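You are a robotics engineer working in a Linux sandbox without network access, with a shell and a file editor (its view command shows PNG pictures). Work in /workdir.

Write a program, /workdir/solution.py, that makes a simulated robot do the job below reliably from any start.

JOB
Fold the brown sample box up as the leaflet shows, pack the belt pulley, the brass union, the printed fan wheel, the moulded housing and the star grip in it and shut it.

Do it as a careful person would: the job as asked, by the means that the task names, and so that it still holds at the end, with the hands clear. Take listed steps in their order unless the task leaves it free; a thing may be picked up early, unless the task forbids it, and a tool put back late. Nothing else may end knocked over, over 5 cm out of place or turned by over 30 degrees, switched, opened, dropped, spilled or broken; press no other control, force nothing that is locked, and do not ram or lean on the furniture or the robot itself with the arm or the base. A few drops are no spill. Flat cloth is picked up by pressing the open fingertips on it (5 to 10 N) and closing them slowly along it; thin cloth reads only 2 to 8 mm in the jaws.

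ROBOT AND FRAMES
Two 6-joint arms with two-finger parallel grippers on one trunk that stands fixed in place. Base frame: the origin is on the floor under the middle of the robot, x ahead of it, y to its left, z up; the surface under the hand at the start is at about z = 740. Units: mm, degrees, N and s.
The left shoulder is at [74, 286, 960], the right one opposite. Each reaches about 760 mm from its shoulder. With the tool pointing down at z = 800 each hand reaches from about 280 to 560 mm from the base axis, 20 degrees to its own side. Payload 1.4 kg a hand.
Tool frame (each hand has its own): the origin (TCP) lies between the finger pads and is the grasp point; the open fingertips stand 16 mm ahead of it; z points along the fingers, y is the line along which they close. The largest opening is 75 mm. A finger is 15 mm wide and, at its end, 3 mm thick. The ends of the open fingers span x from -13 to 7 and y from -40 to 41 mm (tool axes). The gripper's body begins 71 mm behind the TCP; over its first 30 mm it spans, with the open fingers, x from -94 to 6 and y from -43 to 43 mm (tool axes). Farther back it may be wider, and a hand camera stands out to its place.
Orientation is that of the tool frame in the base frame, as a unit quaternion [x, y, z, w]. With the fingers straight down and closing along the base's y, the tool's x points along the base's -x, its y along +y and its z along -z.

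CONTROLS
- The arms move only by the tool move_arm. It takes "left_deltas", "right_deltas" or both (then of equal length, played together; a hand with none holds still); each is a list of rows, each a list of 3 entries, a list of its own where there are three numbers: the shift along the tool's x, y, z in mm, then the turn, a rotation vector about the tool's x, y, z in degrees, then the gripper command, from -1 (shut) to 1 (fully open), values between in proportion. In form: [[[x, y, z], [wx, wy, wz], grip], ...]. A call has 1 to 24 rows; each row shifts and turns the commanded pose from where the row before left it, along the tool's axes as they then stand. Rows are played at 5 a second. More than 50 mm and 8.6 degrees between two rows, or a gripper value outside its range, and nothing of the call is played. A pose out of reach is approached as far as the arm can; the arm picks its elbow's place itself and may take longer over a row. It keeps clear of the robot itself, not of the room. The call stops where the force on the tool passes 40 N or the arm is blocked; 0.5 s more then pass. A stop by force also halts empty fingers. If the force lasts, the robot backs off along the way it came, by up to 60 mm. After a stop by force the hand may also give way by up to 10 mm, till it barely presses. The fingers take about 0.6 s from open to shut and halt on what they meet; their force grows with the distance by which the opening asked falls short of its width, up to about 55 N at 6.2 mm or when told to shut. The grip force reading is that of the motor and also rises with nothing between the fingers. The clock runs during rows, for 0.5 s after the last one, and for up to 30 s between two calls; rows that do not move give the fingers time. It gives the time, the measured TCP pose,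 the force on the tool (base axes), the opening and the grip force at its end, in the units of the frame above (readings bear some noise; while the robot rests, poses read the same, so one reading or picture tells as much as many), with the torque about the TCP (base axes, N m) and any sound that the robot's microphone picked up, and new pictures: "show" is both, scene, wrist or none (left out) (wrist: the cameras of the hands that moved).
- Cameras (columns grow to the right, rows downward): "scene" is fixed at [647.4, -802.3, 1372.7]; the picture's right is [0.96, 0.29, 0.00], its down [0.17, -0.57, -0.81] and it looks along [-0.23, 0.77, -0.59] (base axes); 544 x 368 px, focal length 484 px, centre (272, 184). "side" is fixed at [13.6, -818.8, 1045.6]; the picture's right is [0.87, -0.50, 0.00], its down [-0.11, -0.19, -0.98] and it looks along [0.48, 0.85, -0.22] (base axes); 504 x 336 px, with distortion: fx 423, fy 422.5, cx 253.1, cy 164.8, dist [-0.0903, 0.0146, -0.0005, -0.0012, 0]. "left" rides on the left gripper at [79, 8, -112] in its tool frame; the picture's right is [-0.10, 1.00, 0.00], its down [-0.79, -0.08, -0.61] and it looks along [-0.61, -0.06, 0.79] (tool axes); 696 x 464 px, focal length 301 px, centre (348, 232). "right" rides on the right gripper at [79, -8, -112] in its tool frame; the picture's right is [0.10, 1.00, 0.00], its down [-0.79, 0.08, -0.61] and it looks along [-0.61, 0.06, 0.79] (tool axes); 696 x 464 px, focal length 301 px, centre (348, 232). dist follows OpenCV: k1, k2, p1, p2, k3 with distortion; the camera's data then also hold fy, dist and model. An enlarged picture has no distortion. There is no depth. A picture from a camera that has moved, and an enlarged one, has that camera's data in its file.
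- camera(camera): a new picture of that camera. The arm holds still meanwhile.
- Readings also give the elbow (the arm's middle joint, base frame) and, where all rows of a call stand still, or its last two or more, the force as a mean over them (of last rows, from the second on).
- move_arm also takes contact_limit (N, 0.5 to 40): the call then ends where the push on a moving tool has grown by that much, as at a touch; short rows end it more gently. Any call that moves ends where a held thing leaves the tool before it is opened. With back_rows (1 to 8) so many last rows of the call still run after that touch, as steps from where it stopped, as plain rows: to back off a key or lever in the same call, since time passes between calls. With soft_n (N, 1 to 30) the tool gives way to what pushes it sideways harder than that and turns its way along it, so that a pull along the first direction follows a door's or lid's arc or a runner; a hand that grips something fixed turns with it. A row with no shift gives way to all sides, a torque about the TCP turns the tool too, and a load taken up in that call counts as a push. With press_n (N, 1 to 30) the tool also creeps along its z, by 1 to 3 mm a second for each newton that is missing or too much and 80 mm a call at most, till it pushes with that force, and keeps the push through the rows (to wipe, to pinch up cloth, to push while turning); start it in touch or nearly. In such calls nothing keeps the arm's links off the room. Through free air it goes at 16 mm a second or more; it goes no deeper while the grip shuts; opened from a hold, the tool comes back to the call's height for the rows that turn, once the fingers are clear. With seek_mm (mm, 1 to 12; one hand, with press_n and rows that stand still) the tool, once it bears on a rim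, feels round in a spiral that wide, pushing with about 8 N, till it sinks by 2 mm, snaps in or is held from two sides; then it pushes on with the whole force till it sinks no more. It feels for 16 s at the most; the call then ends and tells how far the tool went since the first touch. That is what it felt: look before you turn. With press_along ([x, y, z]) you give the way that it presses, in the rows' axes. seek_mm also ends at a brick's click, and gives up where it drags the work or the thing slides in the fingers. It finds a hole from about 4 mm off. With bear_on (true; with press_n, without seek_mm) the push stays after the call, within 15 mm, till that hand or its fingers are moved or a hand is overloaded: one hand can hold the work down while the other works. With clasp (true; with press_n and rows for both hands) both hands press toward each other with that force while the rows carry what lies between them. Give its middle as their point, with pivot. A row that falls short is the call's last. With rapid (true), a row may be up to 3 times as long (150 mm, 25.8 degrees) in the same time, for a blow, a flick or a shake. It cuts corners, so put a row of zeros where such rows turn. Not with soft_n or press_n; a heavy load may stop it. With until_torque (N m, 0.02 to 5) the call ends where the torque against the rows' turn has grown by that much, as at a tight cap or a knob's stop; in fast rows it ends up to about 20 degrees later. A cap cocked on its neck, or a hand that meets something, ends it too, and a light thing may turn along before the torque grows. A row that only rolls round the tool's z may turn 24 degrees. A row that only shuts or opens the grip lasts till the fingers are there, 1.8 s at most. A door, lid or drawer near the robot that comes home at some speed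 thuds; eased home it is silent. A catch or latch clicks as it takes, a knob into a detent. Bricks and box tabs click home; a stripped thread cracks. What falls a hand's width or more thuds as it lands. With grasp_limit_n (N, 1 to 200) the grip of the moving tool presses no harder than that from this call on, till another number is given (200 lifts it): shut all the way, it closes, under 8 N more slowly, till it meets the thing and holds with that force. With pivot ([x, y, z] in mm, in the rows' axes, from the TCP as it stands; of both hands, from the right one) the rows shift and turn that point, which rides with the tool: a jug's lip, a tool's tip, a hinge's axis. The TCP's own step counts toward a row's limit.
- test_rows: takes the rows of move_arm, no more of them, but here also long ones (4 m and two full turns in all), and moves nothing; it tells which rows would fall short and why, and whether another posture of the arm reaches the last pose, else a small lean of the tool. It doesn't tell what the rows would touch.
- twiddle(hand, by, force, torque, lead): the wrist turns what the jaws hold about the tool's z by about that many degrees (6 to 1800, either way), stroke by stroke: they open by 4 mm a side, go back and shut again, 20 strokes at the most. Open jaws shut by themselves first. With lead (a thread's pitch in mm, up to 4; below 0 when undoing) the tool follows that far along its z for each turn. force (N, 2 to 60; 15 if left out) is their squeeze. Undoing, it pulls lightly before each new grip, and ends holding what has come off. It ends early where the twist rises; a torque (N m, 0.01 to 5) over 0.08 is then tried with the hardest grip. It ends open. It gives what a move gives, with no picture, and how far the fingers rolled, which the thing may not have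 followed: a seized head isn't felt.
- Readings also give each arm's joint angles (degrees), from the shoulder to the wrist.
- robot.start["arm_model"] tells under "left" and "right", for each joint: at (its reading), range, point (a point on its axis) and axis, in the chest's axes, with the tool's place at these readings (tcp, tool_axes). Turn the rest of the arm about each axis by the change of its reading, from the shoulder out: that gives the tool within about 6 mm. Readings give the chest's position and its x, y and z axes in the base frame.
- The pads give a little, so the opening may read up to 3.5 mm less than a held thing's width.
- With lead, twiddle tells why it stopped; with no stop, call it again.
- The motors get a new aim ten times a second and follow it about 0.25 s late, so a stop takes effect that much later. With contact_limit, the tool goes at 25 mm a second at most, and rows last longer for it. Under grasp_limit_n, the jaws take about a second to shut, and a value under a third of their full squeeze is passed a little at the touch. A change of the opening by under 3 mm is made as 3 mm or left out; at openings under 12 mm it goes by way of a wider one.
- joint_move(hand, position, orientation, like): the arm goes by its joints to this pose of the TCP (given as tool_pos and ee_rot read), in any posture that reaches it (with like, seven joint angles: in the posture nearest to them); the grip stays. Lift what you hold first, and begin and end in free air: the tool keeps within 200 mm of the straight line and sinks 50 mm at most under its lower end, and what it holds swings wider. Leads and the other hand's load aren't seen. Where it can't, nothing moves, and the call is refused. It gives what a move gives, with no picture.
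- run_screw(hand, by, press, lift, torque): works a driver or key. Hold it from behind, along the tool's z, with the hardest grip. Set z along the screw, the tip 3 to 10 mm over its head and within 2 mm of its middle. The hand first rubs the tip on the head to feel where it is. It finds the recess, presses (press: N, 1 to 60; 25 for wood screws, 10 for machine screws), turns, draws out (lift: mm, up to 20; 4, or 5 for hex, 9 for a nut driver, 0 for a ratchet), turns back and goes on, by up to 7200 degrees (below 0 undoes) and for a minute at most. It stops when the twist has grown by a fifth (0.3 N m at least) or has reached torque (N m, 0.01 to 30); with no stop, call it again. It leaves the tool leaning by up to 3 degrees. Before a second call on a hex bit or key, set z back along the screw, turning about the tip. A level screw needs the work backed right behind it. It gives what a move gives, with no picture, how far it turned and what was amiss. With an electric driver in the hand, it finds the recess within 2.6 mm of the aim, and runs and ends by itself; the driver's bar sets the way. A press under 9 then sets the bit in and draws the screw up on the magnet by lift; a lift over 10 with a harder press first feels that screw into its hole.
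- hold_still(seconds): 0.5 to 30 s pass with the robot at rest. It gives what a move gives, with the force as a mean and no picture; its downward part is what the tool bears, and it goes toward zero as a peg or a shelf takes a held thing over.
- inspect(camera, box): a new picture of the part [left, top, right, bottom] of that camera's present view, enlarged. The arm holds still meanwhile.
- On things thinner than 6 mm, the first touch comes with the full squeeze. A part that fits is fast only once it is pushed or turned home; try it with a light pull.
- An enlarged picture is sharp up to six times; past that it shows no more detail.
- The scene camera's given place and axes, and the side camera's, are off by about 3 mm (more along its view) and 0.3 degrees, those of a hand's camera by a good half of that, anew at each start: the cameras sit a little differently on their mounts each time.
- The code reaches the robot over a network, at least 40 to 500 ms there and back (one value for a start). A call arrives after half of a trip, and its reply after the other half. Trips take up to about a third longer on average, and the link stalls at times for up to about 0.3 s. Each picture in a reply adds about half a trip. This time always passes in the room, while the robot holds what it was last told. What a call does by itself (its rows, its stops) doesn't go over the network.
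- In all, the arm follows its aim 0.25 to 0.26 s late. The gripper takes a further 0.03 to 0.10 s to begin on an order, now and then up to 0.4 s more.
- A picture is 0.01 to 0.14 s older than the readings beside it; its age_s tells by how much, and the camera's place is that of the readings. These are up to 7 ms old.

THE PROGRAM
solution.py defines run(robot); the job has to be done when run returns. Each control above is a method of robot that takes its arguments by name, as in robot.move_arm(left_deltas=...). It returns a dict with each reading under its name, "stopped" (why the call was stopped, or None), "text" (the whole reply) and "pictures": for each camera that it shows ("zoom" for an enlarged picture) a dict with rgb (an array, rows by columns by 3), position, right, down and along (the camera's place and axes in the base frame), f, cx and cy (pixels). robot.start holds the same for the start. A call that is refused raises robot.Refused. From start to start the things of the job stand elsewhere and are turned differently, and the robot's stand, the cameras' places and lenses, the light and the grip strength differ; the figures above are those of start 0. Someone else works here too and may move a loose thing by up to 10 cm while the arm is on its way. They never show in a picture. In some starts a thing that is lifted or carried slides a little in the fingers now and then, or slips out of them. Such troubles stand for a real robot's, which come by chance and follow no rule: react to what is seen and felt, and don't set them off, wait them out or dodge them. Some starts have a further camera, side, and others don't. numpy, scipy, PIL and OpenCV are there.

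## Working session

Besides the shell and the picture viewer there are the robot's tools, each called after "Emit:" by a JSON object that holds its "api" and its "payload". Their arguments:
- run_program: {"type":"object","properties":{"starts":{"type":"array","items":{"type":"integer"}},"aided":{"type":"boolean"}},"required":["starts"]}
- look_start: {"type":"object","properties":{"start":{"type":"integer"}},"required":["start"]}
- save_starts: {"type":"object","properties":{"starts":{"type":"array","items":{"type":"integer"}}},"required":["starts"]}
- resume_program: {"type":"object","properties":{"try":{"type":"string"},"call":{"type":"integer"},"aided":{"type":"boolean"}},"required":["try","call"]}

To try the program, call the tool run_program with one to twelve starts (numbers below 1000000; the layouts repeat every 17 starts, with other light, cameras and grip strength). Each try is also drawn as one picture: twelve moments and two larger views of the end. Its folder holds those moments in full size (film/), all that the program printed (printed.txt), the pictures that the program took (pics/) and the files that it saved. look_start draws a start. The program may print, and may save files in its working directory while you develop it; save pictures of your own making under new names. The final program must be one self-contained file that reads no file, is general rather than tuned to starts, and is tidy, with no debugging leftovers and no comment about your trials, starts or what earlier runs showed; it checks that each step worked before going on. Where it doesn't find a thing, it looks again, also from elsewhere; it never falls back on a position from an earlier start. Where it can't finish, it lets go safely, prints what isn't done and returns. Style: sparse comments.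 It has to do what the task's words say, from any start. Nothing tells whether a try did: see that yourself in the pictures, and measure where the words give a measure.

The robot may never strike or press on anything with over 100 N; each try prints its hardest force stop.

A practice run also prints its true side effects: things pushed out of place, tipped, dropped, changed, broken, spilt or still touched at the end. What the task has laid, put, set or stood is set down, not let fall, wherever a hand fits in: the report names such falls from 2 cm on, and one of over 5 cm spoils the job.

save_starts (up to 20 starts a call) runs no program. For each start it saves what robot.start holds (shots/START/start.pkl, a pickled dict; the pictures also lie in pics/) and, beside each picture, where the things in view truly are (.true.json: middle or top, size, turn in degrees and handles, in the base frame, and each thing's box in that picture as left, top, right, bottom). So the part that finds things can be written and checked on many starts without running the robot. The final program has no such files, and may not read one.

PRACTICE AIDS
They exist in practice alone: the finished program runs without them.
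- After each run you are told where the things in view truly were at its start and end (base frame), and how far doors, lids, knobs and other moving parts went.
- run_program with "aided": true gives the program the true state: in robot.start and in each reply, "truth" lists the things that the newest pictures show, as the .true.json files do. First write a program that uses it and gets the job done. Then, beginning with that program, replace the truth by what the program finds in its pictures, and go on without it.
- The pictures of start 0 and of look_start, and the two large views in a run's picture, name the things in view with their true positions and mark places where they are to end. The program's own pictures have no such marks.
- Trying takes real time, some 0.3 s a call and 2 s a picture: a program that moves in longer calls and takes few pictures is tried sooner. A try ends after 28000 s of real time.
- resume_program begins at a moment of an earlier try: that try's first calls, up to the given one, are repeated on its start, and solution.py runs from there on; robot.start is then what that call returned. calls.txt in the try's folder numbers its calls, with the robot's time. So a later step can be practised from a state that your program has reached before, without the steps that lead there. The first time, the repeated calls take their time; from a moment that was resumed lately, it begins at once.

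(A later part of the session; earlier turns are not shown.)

View /workdir/tmp/a.png

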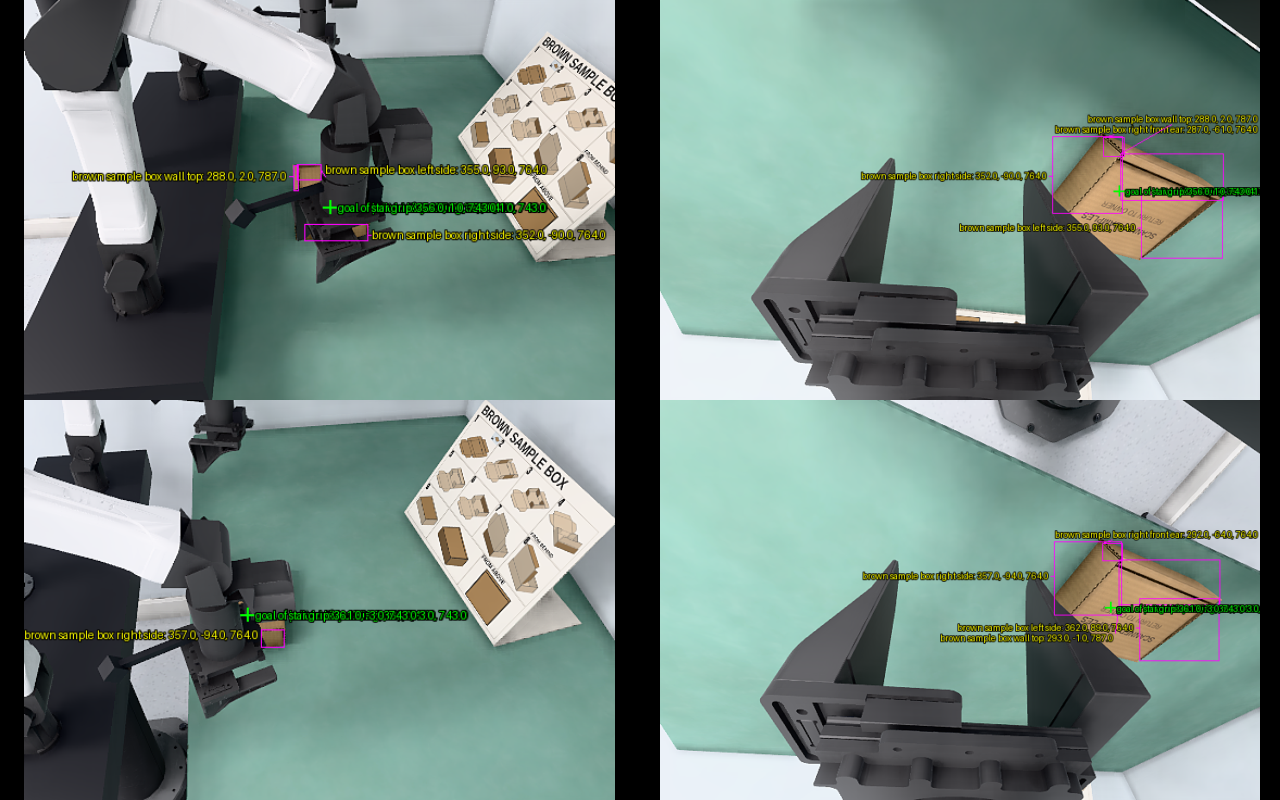

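```bash
cd /workdir && sed -n 1,520p solution.py
```

```text
"""Folds the mailer box, packs the five parts and shuts the lid."""
import itertools
import re
from collections import namedtuple
from contextlib import suppress
from functools import partial

import cv2
import numpy as np
from scipy.spatial.distance import cdist
from scipy.spatial.transform import Rotation

A = np.array
SIGN = {'left': 1, 'right': -1}
OTHER = {'left': 'right', 'right': 'left'}
X, Y, Z = np.eye(3)
TABLE = 740


class Failed(Exception):
    pass


class Slipped(Failed):
    pass


def check(condition, trouble):
    if not condition:
        raise Failed(trouble)


def pose(R=None, p=(0, 0, 0)):
    M = np.eye(4)
    if R is not None:
        M[:3, :3] = R
    M[:3, 3] = p
    return M


def unit(v):
    return A(v, float) / np.linalg.norm(v)


def rot(axis, deg):
    x, y, z = unit(axis)
    K = A([[0, -z, y], [z, 0, -x], [-y, x, 0]])
    return np.eye(3) + sin(deg) * K + (1 - cos(deg)) * K @ K


def sin(deg):
    return np.sin(np.radians(deg))


def cos(deg):
    return np.cos(np.radians(deg))


def inv(M):
    return pose(M[:3, :3].T, -M[:3, :3].T @ M[:3, 3])


def at(M, P):
    return A(P, float) @ M[:3, :3].T + M[:3, 3]


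def turn_of(M):
    return Rotation.from_matrix(M[:3, :3]).as_rotvec(degrees=True)


def twist(d):
    return pose(Rotation.from_rotvec(d[3:6], degrees=True).as_matrix(), d[:3])


def about(axis, deg, p):
    R = rot(axis, deg)
    return pose(R, p - R @ A(p, float))


def blend(M0, M1, t, pt):
    R = M0[:3, :3] @ Rotation.from_rotvec(turn_of(inv(M0) @ M1) * t, degrees=True).as_matrix()
    return pose(R, at(M0, pt) * (1 - t) + at(M1, pt) * t - R @ pt)


def apart(M0, M1):
    return np.linalg.norm(M1[:3, 3] - M0[:3, 3])


def lean(azimuth, dip):
    return A([cos(azimuth) * cos(dip), sin(azimuth) * cos(dip), -sin(dip)])


TIP = A([0, 0, 16.])


def hand(p, z, x, pt=TIP):
    """Tool pose with its point pt at p, the fingers along z and the camera toward x."""
    z = unit(z)
    x = unit(x - z * np.dot(x, z))
    R = np.stack([x, np.cross(z, x), z], 1)
    return pose(R, p - R @ A(pt, float))


def finger_section(z):
    """Where a finger begins and ends along x, and its thickness."""
    return (np.interp(-z, [-16, -13, 12, 32, 52], v) for v in ([-4, -9, -33, -52, -98], [3, 5, 5, 5, 5], [2, 2.5, 6, 14, 22]))


def finger_points(width=0):
    """Points on the long edges of both fingers."""
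    z = np.arange(16, -56, -1.)
    back, front, thick = finger_section(z)
    return np.vstack([np.c_[x, s * (width / 2 + y), z] for x in (back, front) for y in (0 * z, thick) for s in (1, -1)])


def clearance(M, width, points):
    """How far the points keep from the fingers and from the space between them."""
    x, y, z = at(inv(M), points).T
    back, front, thick = finger_section(z)
    return np.max([x - front, back - x, abs(y) - width / 2 - thick, 10 * (z - 16)], 0).min()


HULL = A([(x, y, z) for x in np.linspace(-94, 6, 8) for y in np.linspace(-43, 43, 7) for z in (-68, -86)]
         + [(30 * cos(a) - 44, 30 * sin(a), z) for a in range(0, 360, 30) for z in range(-100, -200, -15)]
         + [(x, y, z) for x in (70, 96) for y in (-18, 0, 18) for z in (-135, -109)]
         + [(x, 0, -122) for x in range(-10, 80, 15)]
         + [(x, y, z) for x, z in ((-52, -32), (-75, -42), (-98, -52), (5, -40)) for y in (-16, 16)])


# ---------------------------------------------------------------- arm

STIFF = np.radians([80, 80, 80, 10, 10, 10])
LIMITS = A([[-145, -86, 19, -87.5, 2.5, -117.5], [170, 116, 173, 87.5, 177.5, 117.5]])
FRICTION = A([.1, .35, .22, .22, .26, .2])
FLEX = A([0, .034, .067, .45, .7, 0])
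MASSES = [(0, [0, 0, 0]), (1.4, [0, 0, 132]), (1, [-50, 0, 125]), (.45, [0, 0, 50]), (.4, [0, 0, 20]), (.75, [3, 0, 70])]


def chain(k, q):
    s = SIGN[k]
    axes = [-s * Z, Y, Y, Y, -s * X, -s * Z]
    steps = [(60, 300 * s, 960), (20, 0, 0), (0, 0, 264), (-60, 0, 245), (0, 0, 74), (0, 0, 0)]
    M, joints = np.eye(4), []
    for axis, step, a in zip(axes, steps, q - A([0, 0, 0, 0, 90, 0])):
        M = M @ pose(rot(axis, a), step)
        joints.append((M[:3, :3] @ axis, M))
    return joints, M @ pose(None, (44, 0, 166.3))


def fk(k, q):
    return chain(k, q)[1]


def ik(k, M):
    """Joint angles and the reach to spare."""
    s = SIGN[k]
    z, x = M[:3, 2], M[:3, 0]
    W = at(M, [-44, 0, -166.3]) - [60, 300 * s, 960]
    az = np.arctan2(W[1], W[0])
    r = A([np.cos(az), np.sin(az), 0])
    pitch = np.arctan2(z @ r, z[2]) % (2 * np.pi)
    side = np.arcsin(np.clip(z @ np.cross(Z, r), -1, 1))
    a, b = np.hypot(W[0], W[1]) - 20 - 74 * np.sin(pitch), W[2] - 74 * np.cos(pitch)
    d = np.hypot(a, b)
    e = np.arccos(np.clip((d * d - 264 ** 2 - 252.2 ** 2) / (2 * 264 * 252.2), -1, 1))
    q2 = np.arctan2(a, b) - np.arctan2(252.2 * np.sin(e), 264 + 252.2 * np.cos(e))
    x0 = r * np.cos(pitch) - Z * np.sin(pitch)
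    roll = np.arctan2(np.cross(x0, x) @ z, x0 @ x)
    q = np.degrees([-s * az, q2, e, pitch - q2 - e, s * side, -s * roll])
    return q + [0, 0, 13.76, -13.76, 90, 0], 516.2 - d


def room(k, M):
    """How far a pose lies inside the arm's limits, roughly in degrees."""
    q, spare = ik(k, M)
    return min(spare / 2, 88 - abs(q[3]), q[4] - 2, 178 - q[4], 118 - abs(q[5]))


def gap(left, right):
    """The distance between the two grippers and wrists."""
    points = []
    for k, M in zip(SIGN, (left, right)):
        wrist = chain(k, ik(k, M)[0])[0][3][1]
        points.append(np.vstack([at(M, HULL), at(wrist, [[-65, 0, 75], [-5, 0, 30], [0, 0, -3]])]))
    radius = np.r_[np.full(len(HULL), 4), 38, 48, 52]
    return (cdist(*points) - radius - radius[:, None]).min()


def sag(k, q):
    joints = chain(k, q)[0]
    loads = [(m, at(M, c)) for (m, c), (_, M) in zip(MASSES, joints)]
    torque = [sum(m * (p - M[:3, 3]) for m, p in loads[i:]) @ np.cross(axis, Z) * .00981
              for i, (axis, M) in enumerate(joints)]
    return FLEX * torque


# ---------------------------------------------------------------- box
# Box frame: x from the front wall to the lid, y to the left, origin under the middle of the floor.

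def mirrored(half):
    return half + [(u, -v) for u, v in half[::-1]]


def panels():
    """name: (parent, outline when flat); the outline's closing edge is the crease."""
    P = {'floor': (None, mirrored([(-69, 91.3), (69, 91.3)])),
         'front': ('floor', mirrored([(-69, 92.7), (-114.5, 92.7)])),
         'top': ('front', mirrored([(-114.5, 88.8), (-121.3, 88.8)])),
         'inner': ('top', mirrored([(-121.3, 89.1), (-163.9, 85.7), (-163.9, 67.5), (-166.9, 65.5),
                                    (-166.9, 34), (-163.9, 32)])),
         'back': ('floor', mirrored([(69, 92.4), (114.5, 92.4)])),
         'lid': ('back', mirrored([(114.5, 87.5), (242, 87.5)])),
         'tuck': ('lid', mirrored([(242, 82.9), (280.4, 71.4)]))}
    half = {'side': ('floor', [(-66.3, 91.3), (-66.3, 136.9), (66.3, 136.9), (66.3, 91.3)]),
            'front ear': ('side', [(-66.3, 94.4), (-124.3, 94.4), (-124.3, 124.9), (-104, 134.9), (-66.3, 134.9)]),
            'back ear': ('side', [(66.3, 94.4), (119.3, 94.4), (119.3, 124.8), (100, 134.9), (66.3, 134.9)]),
            'wing': ('lid', [(121.3, 86), (123, 94.5), (127.5, 101.5), (135, 108.7), (147, 116.8), (162, 124.4),
                             (223, 124.4), (237.3, 86)])}
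    for k, s in SIGN.items():
        for name, (parent, points) in half.items():
            P[f'{k} {name}'] = (f'{k} side' if parent == 'side' else parent, [(u, s * v) for u, v in points])
    return {n: (parent, A([(u, v, HALF_CARD) for u, v in points])) for n, (parent, points) in P.items()}


HALF_CARD = 1.4
PANELS = panels()
FLAPS = list(PANELS)[1:]
CREASES = {}
for _name in FLAPS:
    _rim = PANELS[_name][1]
    _axis = unit(_rim[-1] - _rim[0])
    CREASES[_name] = (_axis * np.sign(np.cross(_axis, _rim.mean(0) - _rim[0])[2]), _rim[0])


def folded(angles):
    """Each panel's move away from its flat place."""
    F = {'floor': np.eye(4)}
    for n in FLAPS:
        F[n] = F[PANELS[n][0]] @ about(CREASES[n][0], angles[n], CREASES[n][1])
    return F


def flap_frame(name, angles):
    """Origin in the middle of the crease, x toward the free edge, z the way it folds."""
    axis, rim = CREASES[name][0], PANELS[name][1]
    return folded(angles)[name] @ pose(np.stack([np.cross(Z, axis), -axis, Z], 1), (rim[0] + rim[-1]) / 2)


def rim_points():
    rows = []
    for i, name in enumerate(FLAPS):
        rim = PANELS[name][1]
        spin = np.sign(np.cross(rim, np.roll(rim, -1, 0))[:, 2].sum())
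        for j, (a, b) in enumerate(zip(rim, np.roll(rim, -1, 0))):
            crease = j == len(rim) - 1
            shared = any(PANELS[c][0] == name and abs(np.cross(CREASES[c][0], [a, b] - CREASES[c][1])).max() < 2
                         for c in FLAPS)
            length = np.linalg.norm(b - a)
            if length > 8 and not shared:
                d = (b - a) / length
                rows += [(a + d * t, d, spin * np.cross(d, Z), i, crease)
                         for t in np.linspace(2.5, length - 2.5, max(2, int(length / 4)))]
    return [A(column) for column in zip(*rows)]


RIM, RIM_ALONG, RIM_OUT, RIM_FLAP, RIM_CREASE = rim_points()


# ---------------------------------------------------------------- seeing

def tints(pic, blur=.6):
    """The picture with its colour cast taken out, and where it shows card (1) or the green table (-1)."""
    rgb = cv2.GaussianBlur(pic['rgb'].astype(np.float32), (0, 0), blur)
    green = rgb[..., 1] - rgb[..., ::2].mean(2) > .11 * (rgb.mean(2) + 10)
    if green.sum() > 3000:
        gain = A([136, 180, 165]) / np.median(rgb[green], 0)
        rgb *= gain / gain.mean()
    r, g, b = (rgb / (rgb.mean(2, keepdims=True) + 10)).transpose(2, 0, 1)
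    card, table = (r - g > .06) & (r - b > .22), (r - g < -.1) & (2 * g - r - b > .15) & (rgb[..., 1] > 42)
    return rgb, np.ascontiguousarray(card - table.astype(np.float32))


def project(pic, P):
    return P[..., :2] / np.maximum(P[..., 2:], 5) * pic['f'] + [pic['cx'] - .5, pic['cy'] - .5]


def sample(image, m):
    m = m.astype(np.float32)
    return cv2.remap(image, m[..., 0], m[..., 1], cv2.INTER_LINEAR, borderValue=np.nan)


def fingertip(pic, guess):
    """The pixel where a finger's outline has narrowed to 8 px."""
    u, v = np.round(guess).astype(int)
    patch = pic['rgb'][v - 16:v + 16, u - 20:u + 21].mean(2)
    lo, hi = np.percentile(patch, [4, 70])
    dark = cv2.resize(patch, None, fx=4, fy=4) < (lo + hi) / 2
    width = dark.sum(1) / 4
    i = np.argmax(width >= 8)
    if hi < 2 * lo + 20 or width[:8].any() or not 0 < i < 110:
        return None
    rows = np.arange(i - 4, i + 5)
    column = np.nonzero(dark[rows])[1].mean()
    row = np.polyval(np.polyfit(width[rows], rows, 1), 8)
    return A([u - 20, v - 16]) + (A([column, row]) - 1.5) / 4


def agrees(votes):
    return votes[0].sum() > 15 + 3 * votes[1].sum()


class View:
    """One hand camera picture with the joint angles at which it was taken."""

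    def __init__(self, k, pic, tool, q, width):
        self.k, self.pic, self.q = k, pic, q
        self.mount = inv(tool) @ hand(pic['position'], pic['along'], pic['right'], (0, 0, 0))
        self.rgb, self.kind = tints(pic)
        self.red = self.rgb[..., 0] - self.rgb[..., 1]
        self.gripper, points = np.zeros(self.kind.shape, np.uint8), finger_points(width + .1)
        body = list(itertools.product((-94, 6), (-43, 43), (-66, -95)))
        for solid in [body] + [points[(points[:, 1] * s > 0) & (points[:, 2] < 8)] for s in (1, -1)]:
            outline = project(pic, at(inv(self.mount), solid))
            cv2.fillConvexPoly(self.gripper, cv2.convexHull(np.round(outline).astype(np.int32)), 1)
        self.kind[self.gripper > 0] = 0

    def silhouette(self, C, F):
        mask = np.zeros(self.kind.shape, np.uint8)
        for name, (_, rim) in PANELS.items():
            P = at(C @ F[name], rim)
            if P[:, 2].max() > 20:
                m = project(self.pic, P)
                cv2.fillPoly(mask, [np.round(np.clip(m, -2e4, 2e4) * 8).astype(np.int32)], 1, shift=3)
        return mask


class World:
    """Kalman filter over both arms' errors (base, joints, camera mount), the box's pose and its creases."""
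    ARM = {'left': 0, 'right': 18}
    BOX = 36
    FLAP = {name: 42 + i for i, name in enumerate(FLAPS)}

    def __init__(self, table):
        arm = [8, 5, 1.5, .2, .4, .01, .8, .5, .6, 2.5, 2.5, 2.5, 1.2, 1.2, 3, .15, .15, .15]
        self.x = np.zeros(42 + len(FLAPS))
        for k, i in self.ARM.items():
            self.x[i:i + 9] = [-2, 0, -.4, .17 * SIGN[k], -.95, 0, 0, .5, -.25]
        self.x[self.BOX + 2] = table
        self.P = np.diag(A(arm * 2 + [30, 30, .3, .01, .01, 10] + [.05] * len(FLAPS)) ** 2)
        self.last = {}
        self.play = dict.fromkeys(FLAPS, 0)

    def base(self, k, x):
        origin = pose(None, (60, 300 * SIGN[k], 960))
        return origin @ twist(x[self.ARM[k]:]) @ inv(origin)

    def tool(self, k, q, x=None):
        x = self.x if x is None else x
        i = self.ARM[k]
        return self.base(k, x) @ fk(k, q + x[i + 6:i + 12])

    def joints(self, k, M):
        i = self.ARM[k]
        q = ik(k, inv(self.base(k, self.x)) @ M)[0] - self.x[i + 6:i + 12]
        return q - sag(k, q)

    def camera(self, view, x=None):
        x = self.x if x is None else x
        return self.tool(view.k, view.q, x) @ view.mount @ twist(x[self.ARM[view.k] + 12:])

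    def box(self, x=None):
        b = (self.x if x is None else x)[self.BOX:]
        return pose(rot(Z, b[5]) @ rot(Y, b[4]) @ rot(X, b[3]), b[:3])

    def angles(self, x=None):
        return dict(zip(FLAPS, (self.x if x is None else x)[42:]))

    def angle(self, name):
        return self.x[self.FLAP[name]]

    def rim(self):
        """Points on the flaps' edges, in the base frame."""
        F = folded(self.angles())
        return np.vstack([at(self.box() @ F[name], RIM[RIM_FLAP == i]) for i, name in enumerate(FLAPS)])

    def reset(self, i, value, spread):
        self.x[i] = value
        self.P[i], self.P[:, i] = 0, 0
        self.P[i, i] = spread ** 2

    def expect(self, name, value, spread):
        self.reset(self.FLAP[name], value, spread)
        self.play[name] = 1.5 * spread

    def place(self, B):
        self.x[self.BOX:self.BOX + 2] = B[:2, 3]
        self.x[self.BOX + 5] = np.degrees(np.arctan2(B[1, 0], B[0, 0]))

    def loosen(self, mm, deg):
        for j, spread in ((0, mm), (1, mm), (5, deg)):
            self.P[self.BOX + j, self.BOX + j] += spread ** 2

    def fit_mount(self, view):
        s, i = SIGN[view.k], self.ARM[view.k] + 12
        for mark in ([5, -38.9 * s, 14], [5.05, 39.4 * s, 14]):
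            def pixel(d):
                return project(view.pic, at(inv(view.mount @ twist(d)), mark))
            d = self.x[i:i + 6]
            seen = fingertip(view.pic, pixel(d))
            if seen is not None:
                H = np.zeros((2, len(self.x)))
                H[:, i:i + 6] = A([pixel(d + e * .01) - pixel(d) for e in np.eye(6)]).T / .01
                S, miss = H @ self.P @ H.T + np.eye(2) * .3, seen - pixel(d)
                if miss @ np.linalg.solve(S, miss) < 14:
                    K = self.P @ H.T @ np.linalg.inv(S)
                    self.x, self.P = self.x + K @ miss, self.P - K @ H @ self.P

    def outline(self, view, x):
        """Points on the box's outline: pixels, outward normals, and how they move with x and with camera play."""
        def seen_from(y):
            return inv(self.camera(view, y)) @ self.box(y)
        C, F = seen_from(x), folded(self.angles(x))
        M = A([C @ F[n] for n in FLAPS])[RIM_FLAP]
        R = M[:, :3, :3]
        P, along, out = (np.einsum('nij,nj->ni', R, v) for v in (RIM, RIM_ALONG, RIM_OUT))
        P += M[:, :3, 3]
        across = np.cross(P, along)
        across /= np.linalg.norm(across, axis=1)[:, None]
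        across *= np.sign((across * out).sum(1))[:, None]
        rise = abs((across * R[:, :, 2]).sum(1))
        P += across * (HALF_CARD * np.where(RIM_CREASE, 1, rise * np.where((P * out).sum(1) < 0, .2, 1)))[:, None]
        m = project(view.pic, P)
        normal = across[:, :2] / np.linalg.norm(across[:, :2], axis=1)[:, None]
        mask = view.silhouette(C, F).astype(np.float32)
        px = view.pic['f'] / np.maximum(P[:, 2], 5)
        beyond = sample(mask, m[:, None] + normal[:, None] * (A([2, 4])[None] + .6 * px[:, None])[..., None])
        keep = (P[:, 2] > 25) & (beyond.sum(1) == 0)
        P, m, normal, px, flap = P[keep], m[keep], normal[keep], px[keep], RIM_FLAP[keep]
        grad = np.c_[normal, -(normal * P[:, :2]).sum(1) / P[:, 2]] * px[:, None]
        play = np.c_[grad, np.radians(np.cross(P, grad))]
        J = np.zeros((len(P), len(x)))
        for j in [*range(self.ARM[view.k], self.ARM[view.k] + 18), *range(self.BOX, self.BOX + 6)]:
            D = seen_from(x + np.eye(len(x))[j] * .01) @ inv(C)
            J[:, j] = play @ np.r_[D[:3, 3], turn_of(D)] / .01
        for i, name in enumerate(FLAPS):
            rows = flap == i
            while name != 'floor':
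                axis, point = (C @ F[name])[:3, :3] @ CREASES[name][0], at(C @ F[name], CREASES[name][1])
                J[rows, self.FLAP[name]] = play[rows] @ np.r_[np.radians(np.cross(point, axis)), axis]
                name = PANELS[name][0]
        return m, normal, px, np.c_[J, play], flap

    @staticmethod
    def edges(view, m, normal, reach):
        """How far along each normal the picture turns from card to table."""
        ts = np.arange(-reach.max() - 3, reach.max() + 3.1, .5)
        S = m[:, None] + normal[:, None] * ts[None, :, None]
        kind, red = sample(view.kind, S), sample(view.red, S)
        fall = np.nan_to_num(red[:, 4:-8] - red[:, 8:-4])
        far = abs(ts[6:-6]) / reach[:, None]
        score = np.where((kind[:, :-12] > .4) & (kind[:, 12:] < -.4) & (far <= 1), fall * (1 - .3 * far), 0)
        k = score.argmax(1)
        window = red[np.arange(len(k))[:, None], k[:, None] + np.arange(13)]
        share = np.clip((window - window[:, -1:]) / (window[:, :1] - window[:, -1:] + 1e-6), 0, 1)
        return np.nan_to_num(ts[k] + .5 * (share.sum(1) - .5)), score.max(1) > 4

    def fit(self, view, spread, start):
        """Fits the outline. Gives the state, its covariance, and for each flap the points for and against."""
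        n = len(self.x)
        prior = np.zeros((n + 6, n + 6))
        prior[:n, :n], prior[n:, n:] = spread, np.diag(A([.3, .3, .3, .05, .05, .05]) ** 2)
        know, d, P = np.linalg.inv(prior), np.r_[start, np.zeros(6)], prior
        for shrink in (1, .6, .35, .2, .1, .05, 0, 0):
            m, normal, px, J, flap = self.outline(view, self.x + d[:n])
            if len(m) < 10:
                return self.x, self.P, np.zeros((2, len(FLAPS)), int)
            m += normal * (J[:, n:] @ d[n:])[:, None]
            reach = np.clip(3 * np.sqrt((J @ (shrink ** 2 * prior + (shrink < 1) * P) * J).sum(1)), 3, 45)
            off, found = self.edges(view, m, normal, reach)
            noise, step = .4 + (.45 * px) ** 2, np.zeros(n + 6)
            for soft in (reach / 2, reach / 4, reach / 6):
                miss = off - J @ step
                w = found / noise / (1 + (miss / np.maximum(soft, .5 + .15 * px)) ** 2) ** 2
                P = np.linalg.inv(know + J.T @ (J * w[:, None]))
                step = P @ (J.T @ (w * off) - know @ d)
            d += step
        good = found & (abs(off - J @ step) < .8 + .4 * px)
        inside, outside = (sample(view.kind, (m + normal * (J @ step + s * (1.5 + px))[:, None])[None])[0] for s in (-1, 1))
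        bad = (inside < -.6) | (outside > .6)
        votes = A([np.bincount(flap[rows], minlength=len(FLAPS)) for rows in (good, bad & ~good)])
        return self.x + d[:n], (P + P.T)[:n, :n] / 2, votes

    def update(self, view):
        """Takes a picture in, looking farther afield if it disagrees. Gives each flap's points for and against."""
        i, n = self.ARM[view.k] + 6, len(self.x)
        moved = np.minimum(abs(view.q - self.last.get(view.k, view.q)), 60)
        self.P[range(i, i + 6), range(i, i + 6)] += A([.03, .03, .03, .08, .08, .08]) ** 2 * moved / 30
        self.last[view.k] = view.q
        loose = np.zeros(n)
        loose[self.BOX:] = [8, 8, 0, 0, 0, 3] + [self.play[name] for name in FLAPS]
        chance, best = np.random.default_rng(0), None
        for attempt in range(7):
            spread = self.P + np.diag(loose ** 2) * min(attempt, 2) ** 2 / 2
            x, P, votes = self.fit(view, spread, chance.normal(0, 1.2 * loose) * (attempt > 2))
            score = votes[0].sum() - votes[1].sum() - 6 * (attempt > 0)
            if best is None or score > best[0]:
                best = score, x, P, votes
            if best[3][1].sum() < 3 + .05 * best[3][0].sum():
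                break
        _, x, P, votes = best
        if agrees(votes):
            self.x, self.P = x, P
        return votes

    def refold(self, views, *names):
        """Searches these creases' angles anew, and takes them if the card is covered much better."""
        shots = [(view, inv(self.camera(view)) @ self.box()) for view in views]

        def cover(angles):
            F = folded({**self.angles(), **dict(zip(names, angles))})
```

Emit:
{"api": "run_program", "payload": {"starts": [5112,5113,5114,5115,5116,7235,7236,7237,7238,7239,7240,7241], "aided": false}}

```text
start 5112: the program ran to its end; ended at 766 s after 274 calls; force stops 0; side effects: none; picture: runs/102_start5112/film.png
truly, at the start (base frame, mm): brown sample box middle [384.0, 44.0, 741.0], turned -88.0 degrees; belt pulley middle [307.0, 280.0, 748.0], turned -70.0 degrees; brown sample box inside top [385.0, 45.0, 743.0], turned -88.0 degrees; brass union middle [472.0, 298.0, 749.0], turned -17.0 degrees; printed fan wheel middle [322.0, -202.0, 749.0], turned -103.0 degrees; moulded housing middle [427.0, -160.0, 748.0], turned 89.0 degrees; star grip middle [350.0, -282.0, 749.0], turned -93.0 degrees; brown sample box left side middle [380.0, 159.0, 741.0], turned to 0.0 degrees (shut 90.0, open 0.0); brown sample box right front ear middle [293.0, -73.0, 741.0], turned to -0.0 degrees (shut 90.0, open 0.0); brown sample box left front ear middle [286.0, 155.0, 741.0], turned to -0.0 degrees (shut 90.0, open 0.0); brown sample box right side middle [387.0, -70.0, 741.0], turned to 0.0 degrees (shut 90.0, open 0.0); brown sample box left back ear middle [471.0, 161.0, 741.0], turned to 0.0 degrees (shut 90.0, open 0.0); brown sample box front wall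 middle [292.0, 41.0, 741.0], turned to -0.0 degrees (shut 90.0, open 0.0); brown sample box wall top middle [266.0, 41.0, 741.0], turned to -0.0 degrees (shut 90.0, open 0.0); brown sample box back wall middle [475.0, 48.0, 741.0], turned to -0.0 degrees (shut 90.0, open 0.0); brown sample box inner wall middle [241.0, 40.0, 741.0], turned to 0.0 degrees (shut 90.0, open 0.0)
truly, at the end (base frame, mm): brown sample box middle [351.0, 7.0, 741.0], turned -90.0 degrees; belt pulley middle [325.0, 55.0, 751.0], turned 164.0 degrees; brown sample box inside top [353.0, 7.0, 743.0], turned -90.0 degrees; brass union middle [382.0, 33.0, 752.0], turned -90.0 degrees; printed fan wheel middle [327.0, -43.0, 752.0], turned 15.0 degrees; moulded housing middle [338.0, 1.0, 751.0], turned -90.0 degrees; star grip middle [383.0, -23.0, 752.0], turned 108.0 degrees; brown sample box left side middle [350.0, 99.0, 764.0], turned to 89.9 degrees (shut 90.0, open 0.0); brown sample box left lid wing middle [356.0, 90.0, 767.0], turned to 103.2 degrees (shut 90.0, open 0.0); brown sample box right side middle [351.0, -84.0, 764.0], turned to 89.8 degrees (shut 90.0, open 0.0); brown sample box left front ear middle [285.0, 70.0, 764.0], turned to 89.6 degrees (shut 90.0, open 0.0); brown sample box right lid wing middle [356.0, -77.0, 766.0], turned to 99.6 degrees (shut 90.0, open 0.0); brown sample box right front ear middle [285.0, -56.0, 764.0], turned to 89.6 degrees (shut 90.0, open 0.0); brown sample box left back ear middle [417.0, 74.0, 764.0], turned to 89.4 degrees (shut 90.0, open 0.0); brown sample box right back ear middle [417.0, -59.0, 764.0], turned to 89.4 degrees (shut 90.0, open 0.0); brown sample box wall top middle [285.0, 7.0, 787.0], turned to 85.2 degrees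 (shut 90.0, open 0.0)
truly, parts that move: brown sample box left side turns from 90 (shut) to 0 (open) degrees: 0 at the start, -0.1 to 136 on the way, 89.9 at the end; brown sample box right front ear turns from 90 (shut) to 0 (open) degrees: -0 at the start, -2 to 113.2 on the way, 89.6 at the end; brown sample box left front ear turns from 90 (shut) to 0 (open) degrees: -0 at the start, -3 to 118.9 on the way, 89.6 at the end; brown sample box right side turns from 90 (shut) to 0 (open) degrees: 0 at the start, -0.1 to 135.4 on the way, 89.8 at the end; brown sample box left back ear turns from 90 (shut) to 0 (open) degrees: 0 at the start, -3 to 172 on the way, 89.4 at the end; brown sample box front wall turns from 90 (shut) to 0 (open) degrees: -0 at the start, -0.1 to 90.7 on the way, 89.4 at the end; brown sample box wall top turns from 90 (shut) to 0 (open) degrees: -0 at the start, -0 to 96.2 on the way, 85.2 at the end; brown sample box back wall turns from 90 (shut) to 0 (open) degrees: -0 at the start, -0.8 to 37.8 on the way, 27.4 at the end
The box is folded, packed and shut.

start 5113: the program ran to its end; ended at 761 s after 256 calls; force stops 0; side effects: none; picture: runs/102_start5113/film.png
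truly, at the start (base frame, mm): brown sample box middle [404.0, -59.0, 741.0], turned -89.0 degrees; belt pulley middle [320.0, 217.0, 748.0], turned -58.0 degrees; brown sample box inside top [406.0, -59.0, 743.0], turned -89.0 degrees; brass union middle [452.0, 261.0, 749.0], turned -21.0 degrees; printed fan wheel middle [285.0, -249.0, 749.0], turned -98.0 degrees; moulded housing middle [430.0, -262.0, 748.0], turned 105.0 degrees; star grip middle [356.0, -331.0, 749.0], turned -88.0 degrees; brown sample box left front ear middle [307.0, 53.0, 741.0], turned to -0.0 degrees (shut 90.0, open 0.0); brown sample box right front ear middle [313.0, -175.0, 741.0], turned to -0.0 degrees (shut 90.0, open 0.0); brown sample box right side middle [407.0, -173.0, 741.0], turned to 0.0 degrees (shut 90.0, open 0.0); brown sample box wall top middle [286.0, -62.0, 741.0], turned to -0.0 degrees (shut 90.0, open 0.0); brown sample box inner wall middle [261.0, -62.0, 741.0], turned to 0.0 degrees (shut 90.0, open 0.0); brown sample box left side middle [401.0, 55.0, 741.0], turned to 0.0 degrees (shut 90.0, open 0.0); brown sample box front wall middle [312.0, -61.0, 741.0], turned to -0.0 degrees (shut 90.0, open 0.0); brown sample box right back ear middle [498.0, -170.0, 741.0], turned to 0.0 degrees (shut 90.0, open 0.0); brown sample box left back ear middle [492.0, 58.0, 741.0], turned to 0.0 degrees (shut 90.0, open 0.0)
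truly, at the end (base frame, mm): brown sample box middle [344.0, -5.0, 741.0], turned -89.0 degrees; belt pulley middle [318.0, 40.0, 751.0], turned -177.0 degrees; brown sample box inside top [345.0, -5.0, 743.0], turned -89.0 degrees; brass union middle [374.0, 21.0, 752.0], turned 150.0 degrees; printed fan wheel middle [319.0, -48.0, 752.0], turned 8.0 degrees; moulded housing middle [330.0, -8.0, 751.0], turned -90.0 degrees; star grip middle [375.0, -31.0, 752.0], turned 109.0 degrees; brown sample box right side middle [344.0, -96.0, 764.0], turned to 91.2 degrees (shut 90.0, open 0.0); brown sample box left side middle [343.0, 87.0, 764.0], turned to 89.4 degrees (shut 90.0, open 0.0); brown sample box right lid wing middle [349.0, -89.0, 769.0], turned to 99.4 degrees (shut 90.0, open 0.0); brown sample box left lid wing middle [347.0, 79.0, 770.0], turned to 103.3 degrees (shut 90.0, open 0.0); brown sample box right front ear middle [278.0, -68.0, 763.0], turned to 89.6 degrees (shut 90.0, open 0.0); brown sample box left front ear middle [277.0, 58.0, 764.0], turned to 89.6 degrees (shut 90.0, open 0.0); brown sample box left back ear middle [409.0, 62.0, 764.0], turned to 89.4 degrees (shut 90.0, open 0.0); brown sample box right back ear middle [410.0, -70.0, 763.0], turned to 89.4 degrees (shut 90.0, open 0.0); brown sample box wall top middle [277.0, -5.0, 787.0], turned to 86.4 degrees (shut 90.0, open 0.0)
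truly, parts that move: brown sample box left front ear turns from 90 (shut) to 0 (open) degrees: -0 at the start, -3.5 to 116.8 on the way, 89.6 at the end; brown sample box right front ear turns from 90 (shut) to 0 (open) degrees: -0 at the start, -3.4 to 113.3 on the way, 89.6 at the end; brown sample box right side turns from 90 (shut) to 0 (open) degrees: 0 at the start, -0.1 to 136.2 on the way, 91.2 at the end; brown sample box wall top turns from 90 (shut) to 0 (open) degrees: -0 at the start, -0 to 97.1 on the way, 86.4 at the end; brown sample box inner wall turns from 90 (shut) to 0 (open) degrees: 0 at the start, 0 to 104.6 on the way, 92.6 at the end; brown sample box left side turns from 90 (shut) to 0 (open) degrees: 0 at the start, -0.1 to 136.2 on the way, 89.4 at the end; brown sample box front wall turns from 90 (shut) to 0 (open) degrees: -0 at the start, -0.1 to 90.7 on the way, 89.4 at the end; brown sample box right back ear turns from 90 (shut) to 0 (open) degrees: 0 at the start, -3.4 to 172 on the way, 89.4 at the end
The box is folded, packed and shut.

start 5114: the program ran to its end; ended at 983 s after 309 calls; force stops 0; side effects: none; picture: runs/102_start5114/film.png
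truly, at the start (base frame, mm): brown sample box middle [506.0, -98.0, 741.0], turned -122.0 degrees; belt pulley middle [379.0, 165.0, 748.0], turned -119.0 degrees; brown sample box inside top [507.0, -99.0, 743.0], turned -122.0 degrees; brass union middle [477.0, 191.0, 749.0], turned 0.0 degrees; printed fan wheel middle [402.0, -300.0, 749.0], turned -63.0 degrees; moulded housing middle [479.0, -280.0, 748.0], turned 83.0 degrees; star grip middle [463.0, -336.0, 749.0], turned -94.0 degrees; brown sample box right front ear middle [365.0, -144.0, 741.0], turned to -0.0 degrees (shut 90.0, open 0.0); brown sample box right side middle [445.0, -195.0, 741.0], turned to 0.0 degrees (shut 90.0, open 0.0); brown sample box right back ear middle [522.0, -243.0, 741.0], turned to 0.0 degrees (shut 90.0, open 0.0); brown sample box front wall middle [428.0, -49.0, 741.0], turned to -0.0 degrees (shut 90.0, open 0.0); brown sample box wall top middle [406.0, -35.0, 741.0], turned to -0.0 degrees (shut 90.0, open 0.0); brown sample box inner wall middle [385.0, -22.0, 741.0], turned to 0.0 degrees (shut 90.0, open 0.0); brown sample box back wall middle [583.0, -147.0, 741.0], turned to -0.0 degrees (shut 90.0, open 0.0); brown sample box right lid wing middle [603.0, -283.0, 741.0], turned to 0.0 degrees (shut 90.0, open 0.0); brown sample box left front ear middle [487.0, 48.0, 741.0], turned to -0.0 degrees (shut 90.0, open 0.0)
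truly, at the end (base frame, mm): brown sample box middle [341.0, -4.0, 741.0], turned -89.0 degrees; belt pulley middle [314.0, 39.0, 751.0], turned 116.0 degrees; brown sample box inside top [342.0, -4.0, 743.0], turned -89.0 degrees; brass union middle [370.0, 22.0, 752.0], turned -88.0 degrees; printed fan wheel middle [316.0, -52.0, 752.0], turned 70.0 degrees; moulded housing middle [373.0, -31.0, 751.0], turned -88.0 degrees; star grip middle [330.0, -6.0, 752.0], turned 108.0 degrees; brown sample box right side middle [343.0, -95.0, 764.0], turned to 90.5 degrees (shut 90.0, open 0.0); brown sample box right lid wing middle [347.0, -88.0, 769.0], turned to 99.9 degrees (shut 90.0, open 0.0); brown sample box left side middle [338.0, 88.0, 764.0], turned to 89.5 degrees (shut 90.0, open 0.0); brown sample box left lid wing middle [343.0, 79.0, 769.0], turned to 103.3 degrees (shut 90.0, open 0.0); brown sample box right front ear middle [276.0, -68.0, 764.0], turned to 89.6 degrees (shut 90.0, open 0.0); brown sample box left front ear middle [273.0, 57.0, 764.0], turned to 89.6 degrees (shut 90.0, open 0.0); brown sample box right back ear middle [408.0, -68.0, 764.0], turned to 89.4 degrees (shut 90.0, open 0.0); brown sample box left back ear middle [405.0, 64.0, 764.0], turned to 89.4 degrees (shut 90.0, open 0.0); brown sample box wall top middle [275.0, -6.0, 787.0], turned to 86.2 degrees (shut 90.0, open 0.0)
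truly, parts that move: brown sample box right front ear turns from 90 (shut) to 0 (open) degrees: -0 at the start, -3 to 113.6 on the way, 89.6 at the end; brown sample box right side turns from 90 (shut) to 0 (open) degrees: 0 at the start, -0.1 to 136 on the way, 90.5 at the end; brown sample box right back ear turns from 90 (shut) to 0 (open) degrees: 0 at the start, -3 to 170.6 on the way, 89.4 at the end; brown sample box front wall turns from 90 (shut) to 0 (open) degrees: -0 at the start, -0.1 to 90.7 on the way, 89.4 at the end; brown sample box wall top turns from 90 (shut) to 0 (open) degrees: -0 at the start, -0.2 to 97.2 on the way, 86.2 at the end; brown sample box inner wall turns from 90 (shut) to 0 (open) degrees: 0 at the start, 0 to 108.8 on the way, 92.8 at the end; brown sample box back wall turns from 90 (shut) to 0 (open) degrees: -0 at the start, -0.8 to 39.8 on the way, 28.5 at the end; brown sample box right lid wing turns from 90 (shut) to 0 (open) degrees: 0 at the start, 0 to 172 on the way, 99.9 at the end
The box is folded, packed and shut.

start 5115: the program ran to its end; ended at 762 s after 271 calls; force stops 0; side effects: none; picture: runs/102_start5115/film.png
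truly, at the start (base frame, mm): brown sample box middle [355.0, -99.0, 741.0], turned -64.0 degrees; belt pulley middle [289.0, 200.0, 748.0], turned -103.0 degrees; brown sample box inside top [356.0, -99.0, 743.0], turned -64.0 degrees; brass union middle [389.0, 201.0, 749.0], turned -5.0 degrees; printed fan wheel middle [292.0, -302.0, 749.0], turned -95.0 degrees; moulded housing middle [401.0, -298.0, 748.0], turned 101.0 degrees; star grip middle [327.0, -382.0, 749.0], turned -96.0 degrees; brown sample box right front ear middle [320.0, -243.0, 741.0], turned to -0.0 degrees (shut 90.0, open 0.0); brown sample box wall top middle [249.0, -151.0, 741.0], turned to -0.0 degrees (shut 90.0, open 0.0); brown sample box inner wall middle [226.0, -162.0, 741.0], turned to 0.0 degrees (shut 90.0, open 0.0); brown sample box front wall middle [272.0, -139.0, 741.0], turned to -0.0 degrees (shut 90.0, open 0.0); brown sample box left side middle [305.0, 3.0, 741.0], turned to 0.0 degrees (shut 90.0, open 0.0); brown sample box right side middle [405.0, -202.0, 741.0], turned to 0.0 degrees (shut 90.0, open 0.0); brown sample box left front ear middle [220.0, -38.0, 741.0], turned to -0.0 degrees (shut 90.0, open 0.0); brown sample box left back ear middle [387.0, 43.0, 741.0], turned to 0.0 degrees (shut 90.0, open 0.0); brown sample box right back ear middle [486.0, -162.0, 741.0], turned to 0.0 degrees (shut 90.0, open 0.0)
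truly, at the end (base frame, mm): brown sample box middle [339.0, -10.0, 741.0], turned -91.0 degrees; belt pulley middle [315.0, 35.0, 751.0], turned 137.0 degrees; brown sample box inside top [341.0, -10.0, 743.0], turned -91.0 degrees; brass union middle [370.0, 17.0, 752.0], turned -151.0 degrees; printed fan wheel middle [313.0, -56.0, 752.0], turned -5.0 degrees; moulded housing middle [326.0, -14.0, 751.0], turned -91.0 degrees; star grip middle [371.0, -36.0, 752.0], turned 108.0 degrees; brown sample box left side middle [341.0, 82.0, 764.0], turned to 90.3 degrees (shut 90.0, open 0.0); brown sample box right side middle [338.0, -101.0, 764.0], turned to 90.4 degrees (shut 90.0, open 0.0); brown sample box right lid wing middle [343.0, -95.0, 766.0], turned to 97.9 degrees (shut 90.0, open 0.0); brown sample box left lid wing middle [346.0, 73.0, 767.0], turned to 103.2 degrees (shut 90.0, open 0.0); brown sample box right front ear middle [272.0, -71.0, 764.0], turned to 89.6 degrees (shut 90.0, open 0.0); brown sample box right back ear middle [404.0, -77.0, 764.0], turned to 89.4 degrees (shut 90.0, open 0.0); brown sample box wall top middle [273.0, -9.0, 787.0], turned to 85.6 degrees (shut 90.0, open 0.0); brown sample box lid middle [346.0, -10.0, 783.0], turned to 95.5 degrees (shut 90.0, open 0.0); brown sample box inner wall middle [277.0, -9.0, 765.0], turned to 93.4 degrees (shut 90.0, open 0.0)
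truly, parts that move: brown sample box right front ear turns from 90 (shut) to 0 (open) degrees: -0 at the start, -2.5 to 113.6 on the way, 89.6 at the end; brown sample box wall top turns from 90 (shut) to 0 (open) degrees: -0 at the start, -0 to 95.4 on the way, 85.6 at the end; brown sample box inner wall turns from 90 (shut) to 0 (open) degrees: 0 at the start, 0 to 109.2 on the way, 93.4 at the end; brown sample box front wall turns from 90 (shut) to 0 (open) degrees: -0 at the start, -0.1 to 90.7 on the way, 89.4 at the end; brown sample box left side turns from 90 (shut) to 0 (open) degrees: 0 at the start, -0.1 to 135.6 on the way, 90.3 at the end; brown sample box right side turns from 90 (shut) to 0 (open) degrees: 0 at the start, -0.1 to 135.7 on the way, 90.4 at the end; brown sample box left front ear turns from 90 (shut) to 0 (open) degrees: -0 at the start, -2.5 to 118.9 on the way, 89.6 at the end; brown sample box left back ear turns from 90 (shut) to 0 (open) degrees: 0 at the start, -2.4 to 172 on the way, 89.4 at the end
The box is folded, packed and shut.

start 5116: the program ran to its end; ended at 767 s after 265 calls; force stops 0; side effects: none; picture: runs/102_start5116/film.png
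truly, at the start (base frame, mm): brown sample box middle [388.0, -45.0, 741.0], turned -73.0 degrees; belt pulley middle [374.0, 206.0, 748.0], turned -89.0 degrees; brown sample box inside top [389.0, -45.0, 743.0], turned -73.0 degrees; brass union middle [501.0, 222.0, 749.0], turned 7.0 degrees; printed fan wheel middle [400.0, -249.0, 749.0], turned -54.0 degrees; moulded housing middle [460.0, -258.0, 748.0], turned 77.0 degrees; star grip middle [440.0, -394.0, 749.0], turned -116.0 degrees; brown sample box right front ear middle [330.0, -182.0, 741.0], turned to -0.0 degrees (shut 90.0, open 0.0); brown sample box left side middle [355.0, 64.0, 741.0], turned to 0.0 degrees (shut 90.0, open 0.0); brown sample box right side middle [420.0, -155.0, 741.0], turned to 0.0 degrees (shut 90.0, open 0.0); brown sample box left front ear middle [265.0, 37.0, 741.0], turned to -0.0 degrees (shut 90.0, open 0.0); brown sample box left back ear middle [442.0, 90.0, 741.0], turned to 0.0 degrees (shut 90.0, open 0.0); brown sample box front wall middle [300.0, -72.0, 741.0], turned to -0.0 degrees (shut 90.0, open 0.0); brown sample box wall top middle [275.0, -79.0, 741.0], turned to -0.0 degrees (shut 90.0, open 0.0); brown sample box inner wall middle [251.0, -86.0, 741.0], turned to -0.0 degrees (shut 90.0, open 0.0); brown sample box right back ear middle [508.0, -129.0, 741.0], turned to 0.0 degrees (shut 90.0, open 0.0)
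truly, at the end (base frame, mm): brown sample box middle [350.0, -8.0, 741.0], turned -92.0 degrees; belt pulley middle [328.0, 42.0, 751.0], turned 158.0 degrees; brown sample box inside top [352.0, -8.0, 743.0], turned -92.0 degrees; brass union middle [382.0, 21.0, 752.0], turned -150.0 degrees; printed fan wheel middle [378.0, -40.0, 752.0], turned 74.0 degrees; moulded housing middle [336.0, -15.0, 751.0], turned -92.0 degrees; star grip middle [324.0, -61.0, 752.0], turned -44.0 degrees; brown sample box right side middle [348.0, -100.0, 764.0], turned to 89.8 degrees (shut 90.0, open 0.0); brown sample box left side middle [352.0, 83.0, 764.0], turned to 89.6 degrees (shut 90.0, open 0.0); brown sample box right lid wing middle [352.0, -93.0, 768.0], turned to 98.9 degrees (shut 90.0, open 0.0); brown sample box left lid wing middle [357.0, 75.0, 768.0], turned to 103.2 degrees (shut 90.0, open 0.0); brown sample box left front ear middle [286.0, 56.0, 764.0], turned to 89.6 degrees (shut 90.0, open 0.0); brown sample box right front ear middle [282.0, -70.0, 764.0], turned to 89.6 degrees (shut 90.0, open 0.0); brown sample box right back ear middle [414.0, -76.0, 764.0], turned to 89.4 degrees (shut 90.0, open 0.0); brown sample box left back ear middle [418.0, 56.0, 764.0], turned to 89.4 degrees (shut 90.0, open 0.0); brown sample box wall top middle [284.0, -7.0, 787.0], turned to 84.9 degrees (shut 90.0, open 0.0)
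truly, parts that move: brown sample box right front ear turns from 90 (shut) to 0 (open) degrees: -0 at the start, -1.6 to 112.2 on the way, 89.6 at the end; brown sample box left side turns from 90 (shut) to 0 (open) degrees: 0 at the start, -0.1 to 135.6 on the way, 89.6 at the end; brown sample box right side turns from 90 (shut) to 0 (open) degrees: 0 at the start, -0.1 to 135.1 on the way, 89.8 at the end; brown sample box left front ear turns from 90 (shut) to 0 (open) degrees: -0 at the start, -2.2 to 118.1 on the way, 89.6 at the end; brown sample box left back ear turns from 90 (shut) to 0 (open) degrees: 0 at the start, -2.2 to 171.4 on the way, 89.4 at the end; brown sample box front wall turns from 90 (shut) to 0 (open) degrees: -0 at the start, -0.2 to 90.7 on the way, 89.4 at the end; brown sample box wall top turns from 90 (shut) to 0 (open) degrees: -0 at the start, -0 to 95.9 on the way, 84.9 at the end; brown sample box inner wall turns from 90 (shut) to 0 (open) degrees: -0 at the start, -0 to 109.2 on the way, 94.2 at the end
The box is folded, packed and shut.

start 7235: the program ran to its end; ended at 778 s after 264 calls; force stops 0; side effects: none; picture: runs/102_start7235/film.png
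truly, at the start (base frame, mm): brown sample box middle [326.0, 14.0, 741.0], turned -117.0 degrees; belt pulley middle [267.0, 270.0, 748.0], turned -84.0 degrees; brown sample box inside top [328.0, 13.0, 743.0], turned -117.0 degrees; brass union middle [421.0, 281.0, 749.0], turned -29.0 degrees; printed fan wheel middle [274.0, -223.0, 749.0], turned -80.0 degrees; moulded housing middle [348.0, -209.0, 748.0], turned 78.0 degrees; star grip middle [343.0, -292.0, 749.0], turned -113.0 degrees; brown sample box right side middle [274.0, -87.0, 741.0], turned to 0.0 degrees (shut 90.0, open 0.0); brown sample box right back ear middle [355.0, -129.0, 741.0], turned to 0.0 degrees (shut 90.0, open 0.0); brown sample box wall top middle [222.0, 68.0, 741.0], turned to -0.0 degrees (shut 90.0, open 0.0); brown sample box front wall middle [245.0, 56.0, 741.0], turned to -0.0 degrees (shut 90.0, open 0.0); brown sample box inner wall middle [199.0, 80.0, 741.0], turned to 0.0 degrees (shut 90.0, open 0.0); brown sample box left front ear middle [295.0, 159.0, 741.0], turned to -0.0 degrees (shut 90.0, open 0.0); brown sample box right front ear middle [190.0, -44.0, 741.0], turned to -0.0 degrees (shut 90.0, open 0.0); brown sample box left side middle [379.0, 115.0, 741.0], turned to 0.0 degrees (shut 90.0, open 0.0); brown sample box right lid wing middle [439.0, -162.0, 741.0], turned to 0.0 degrees (shut 90.0, open 0.0)
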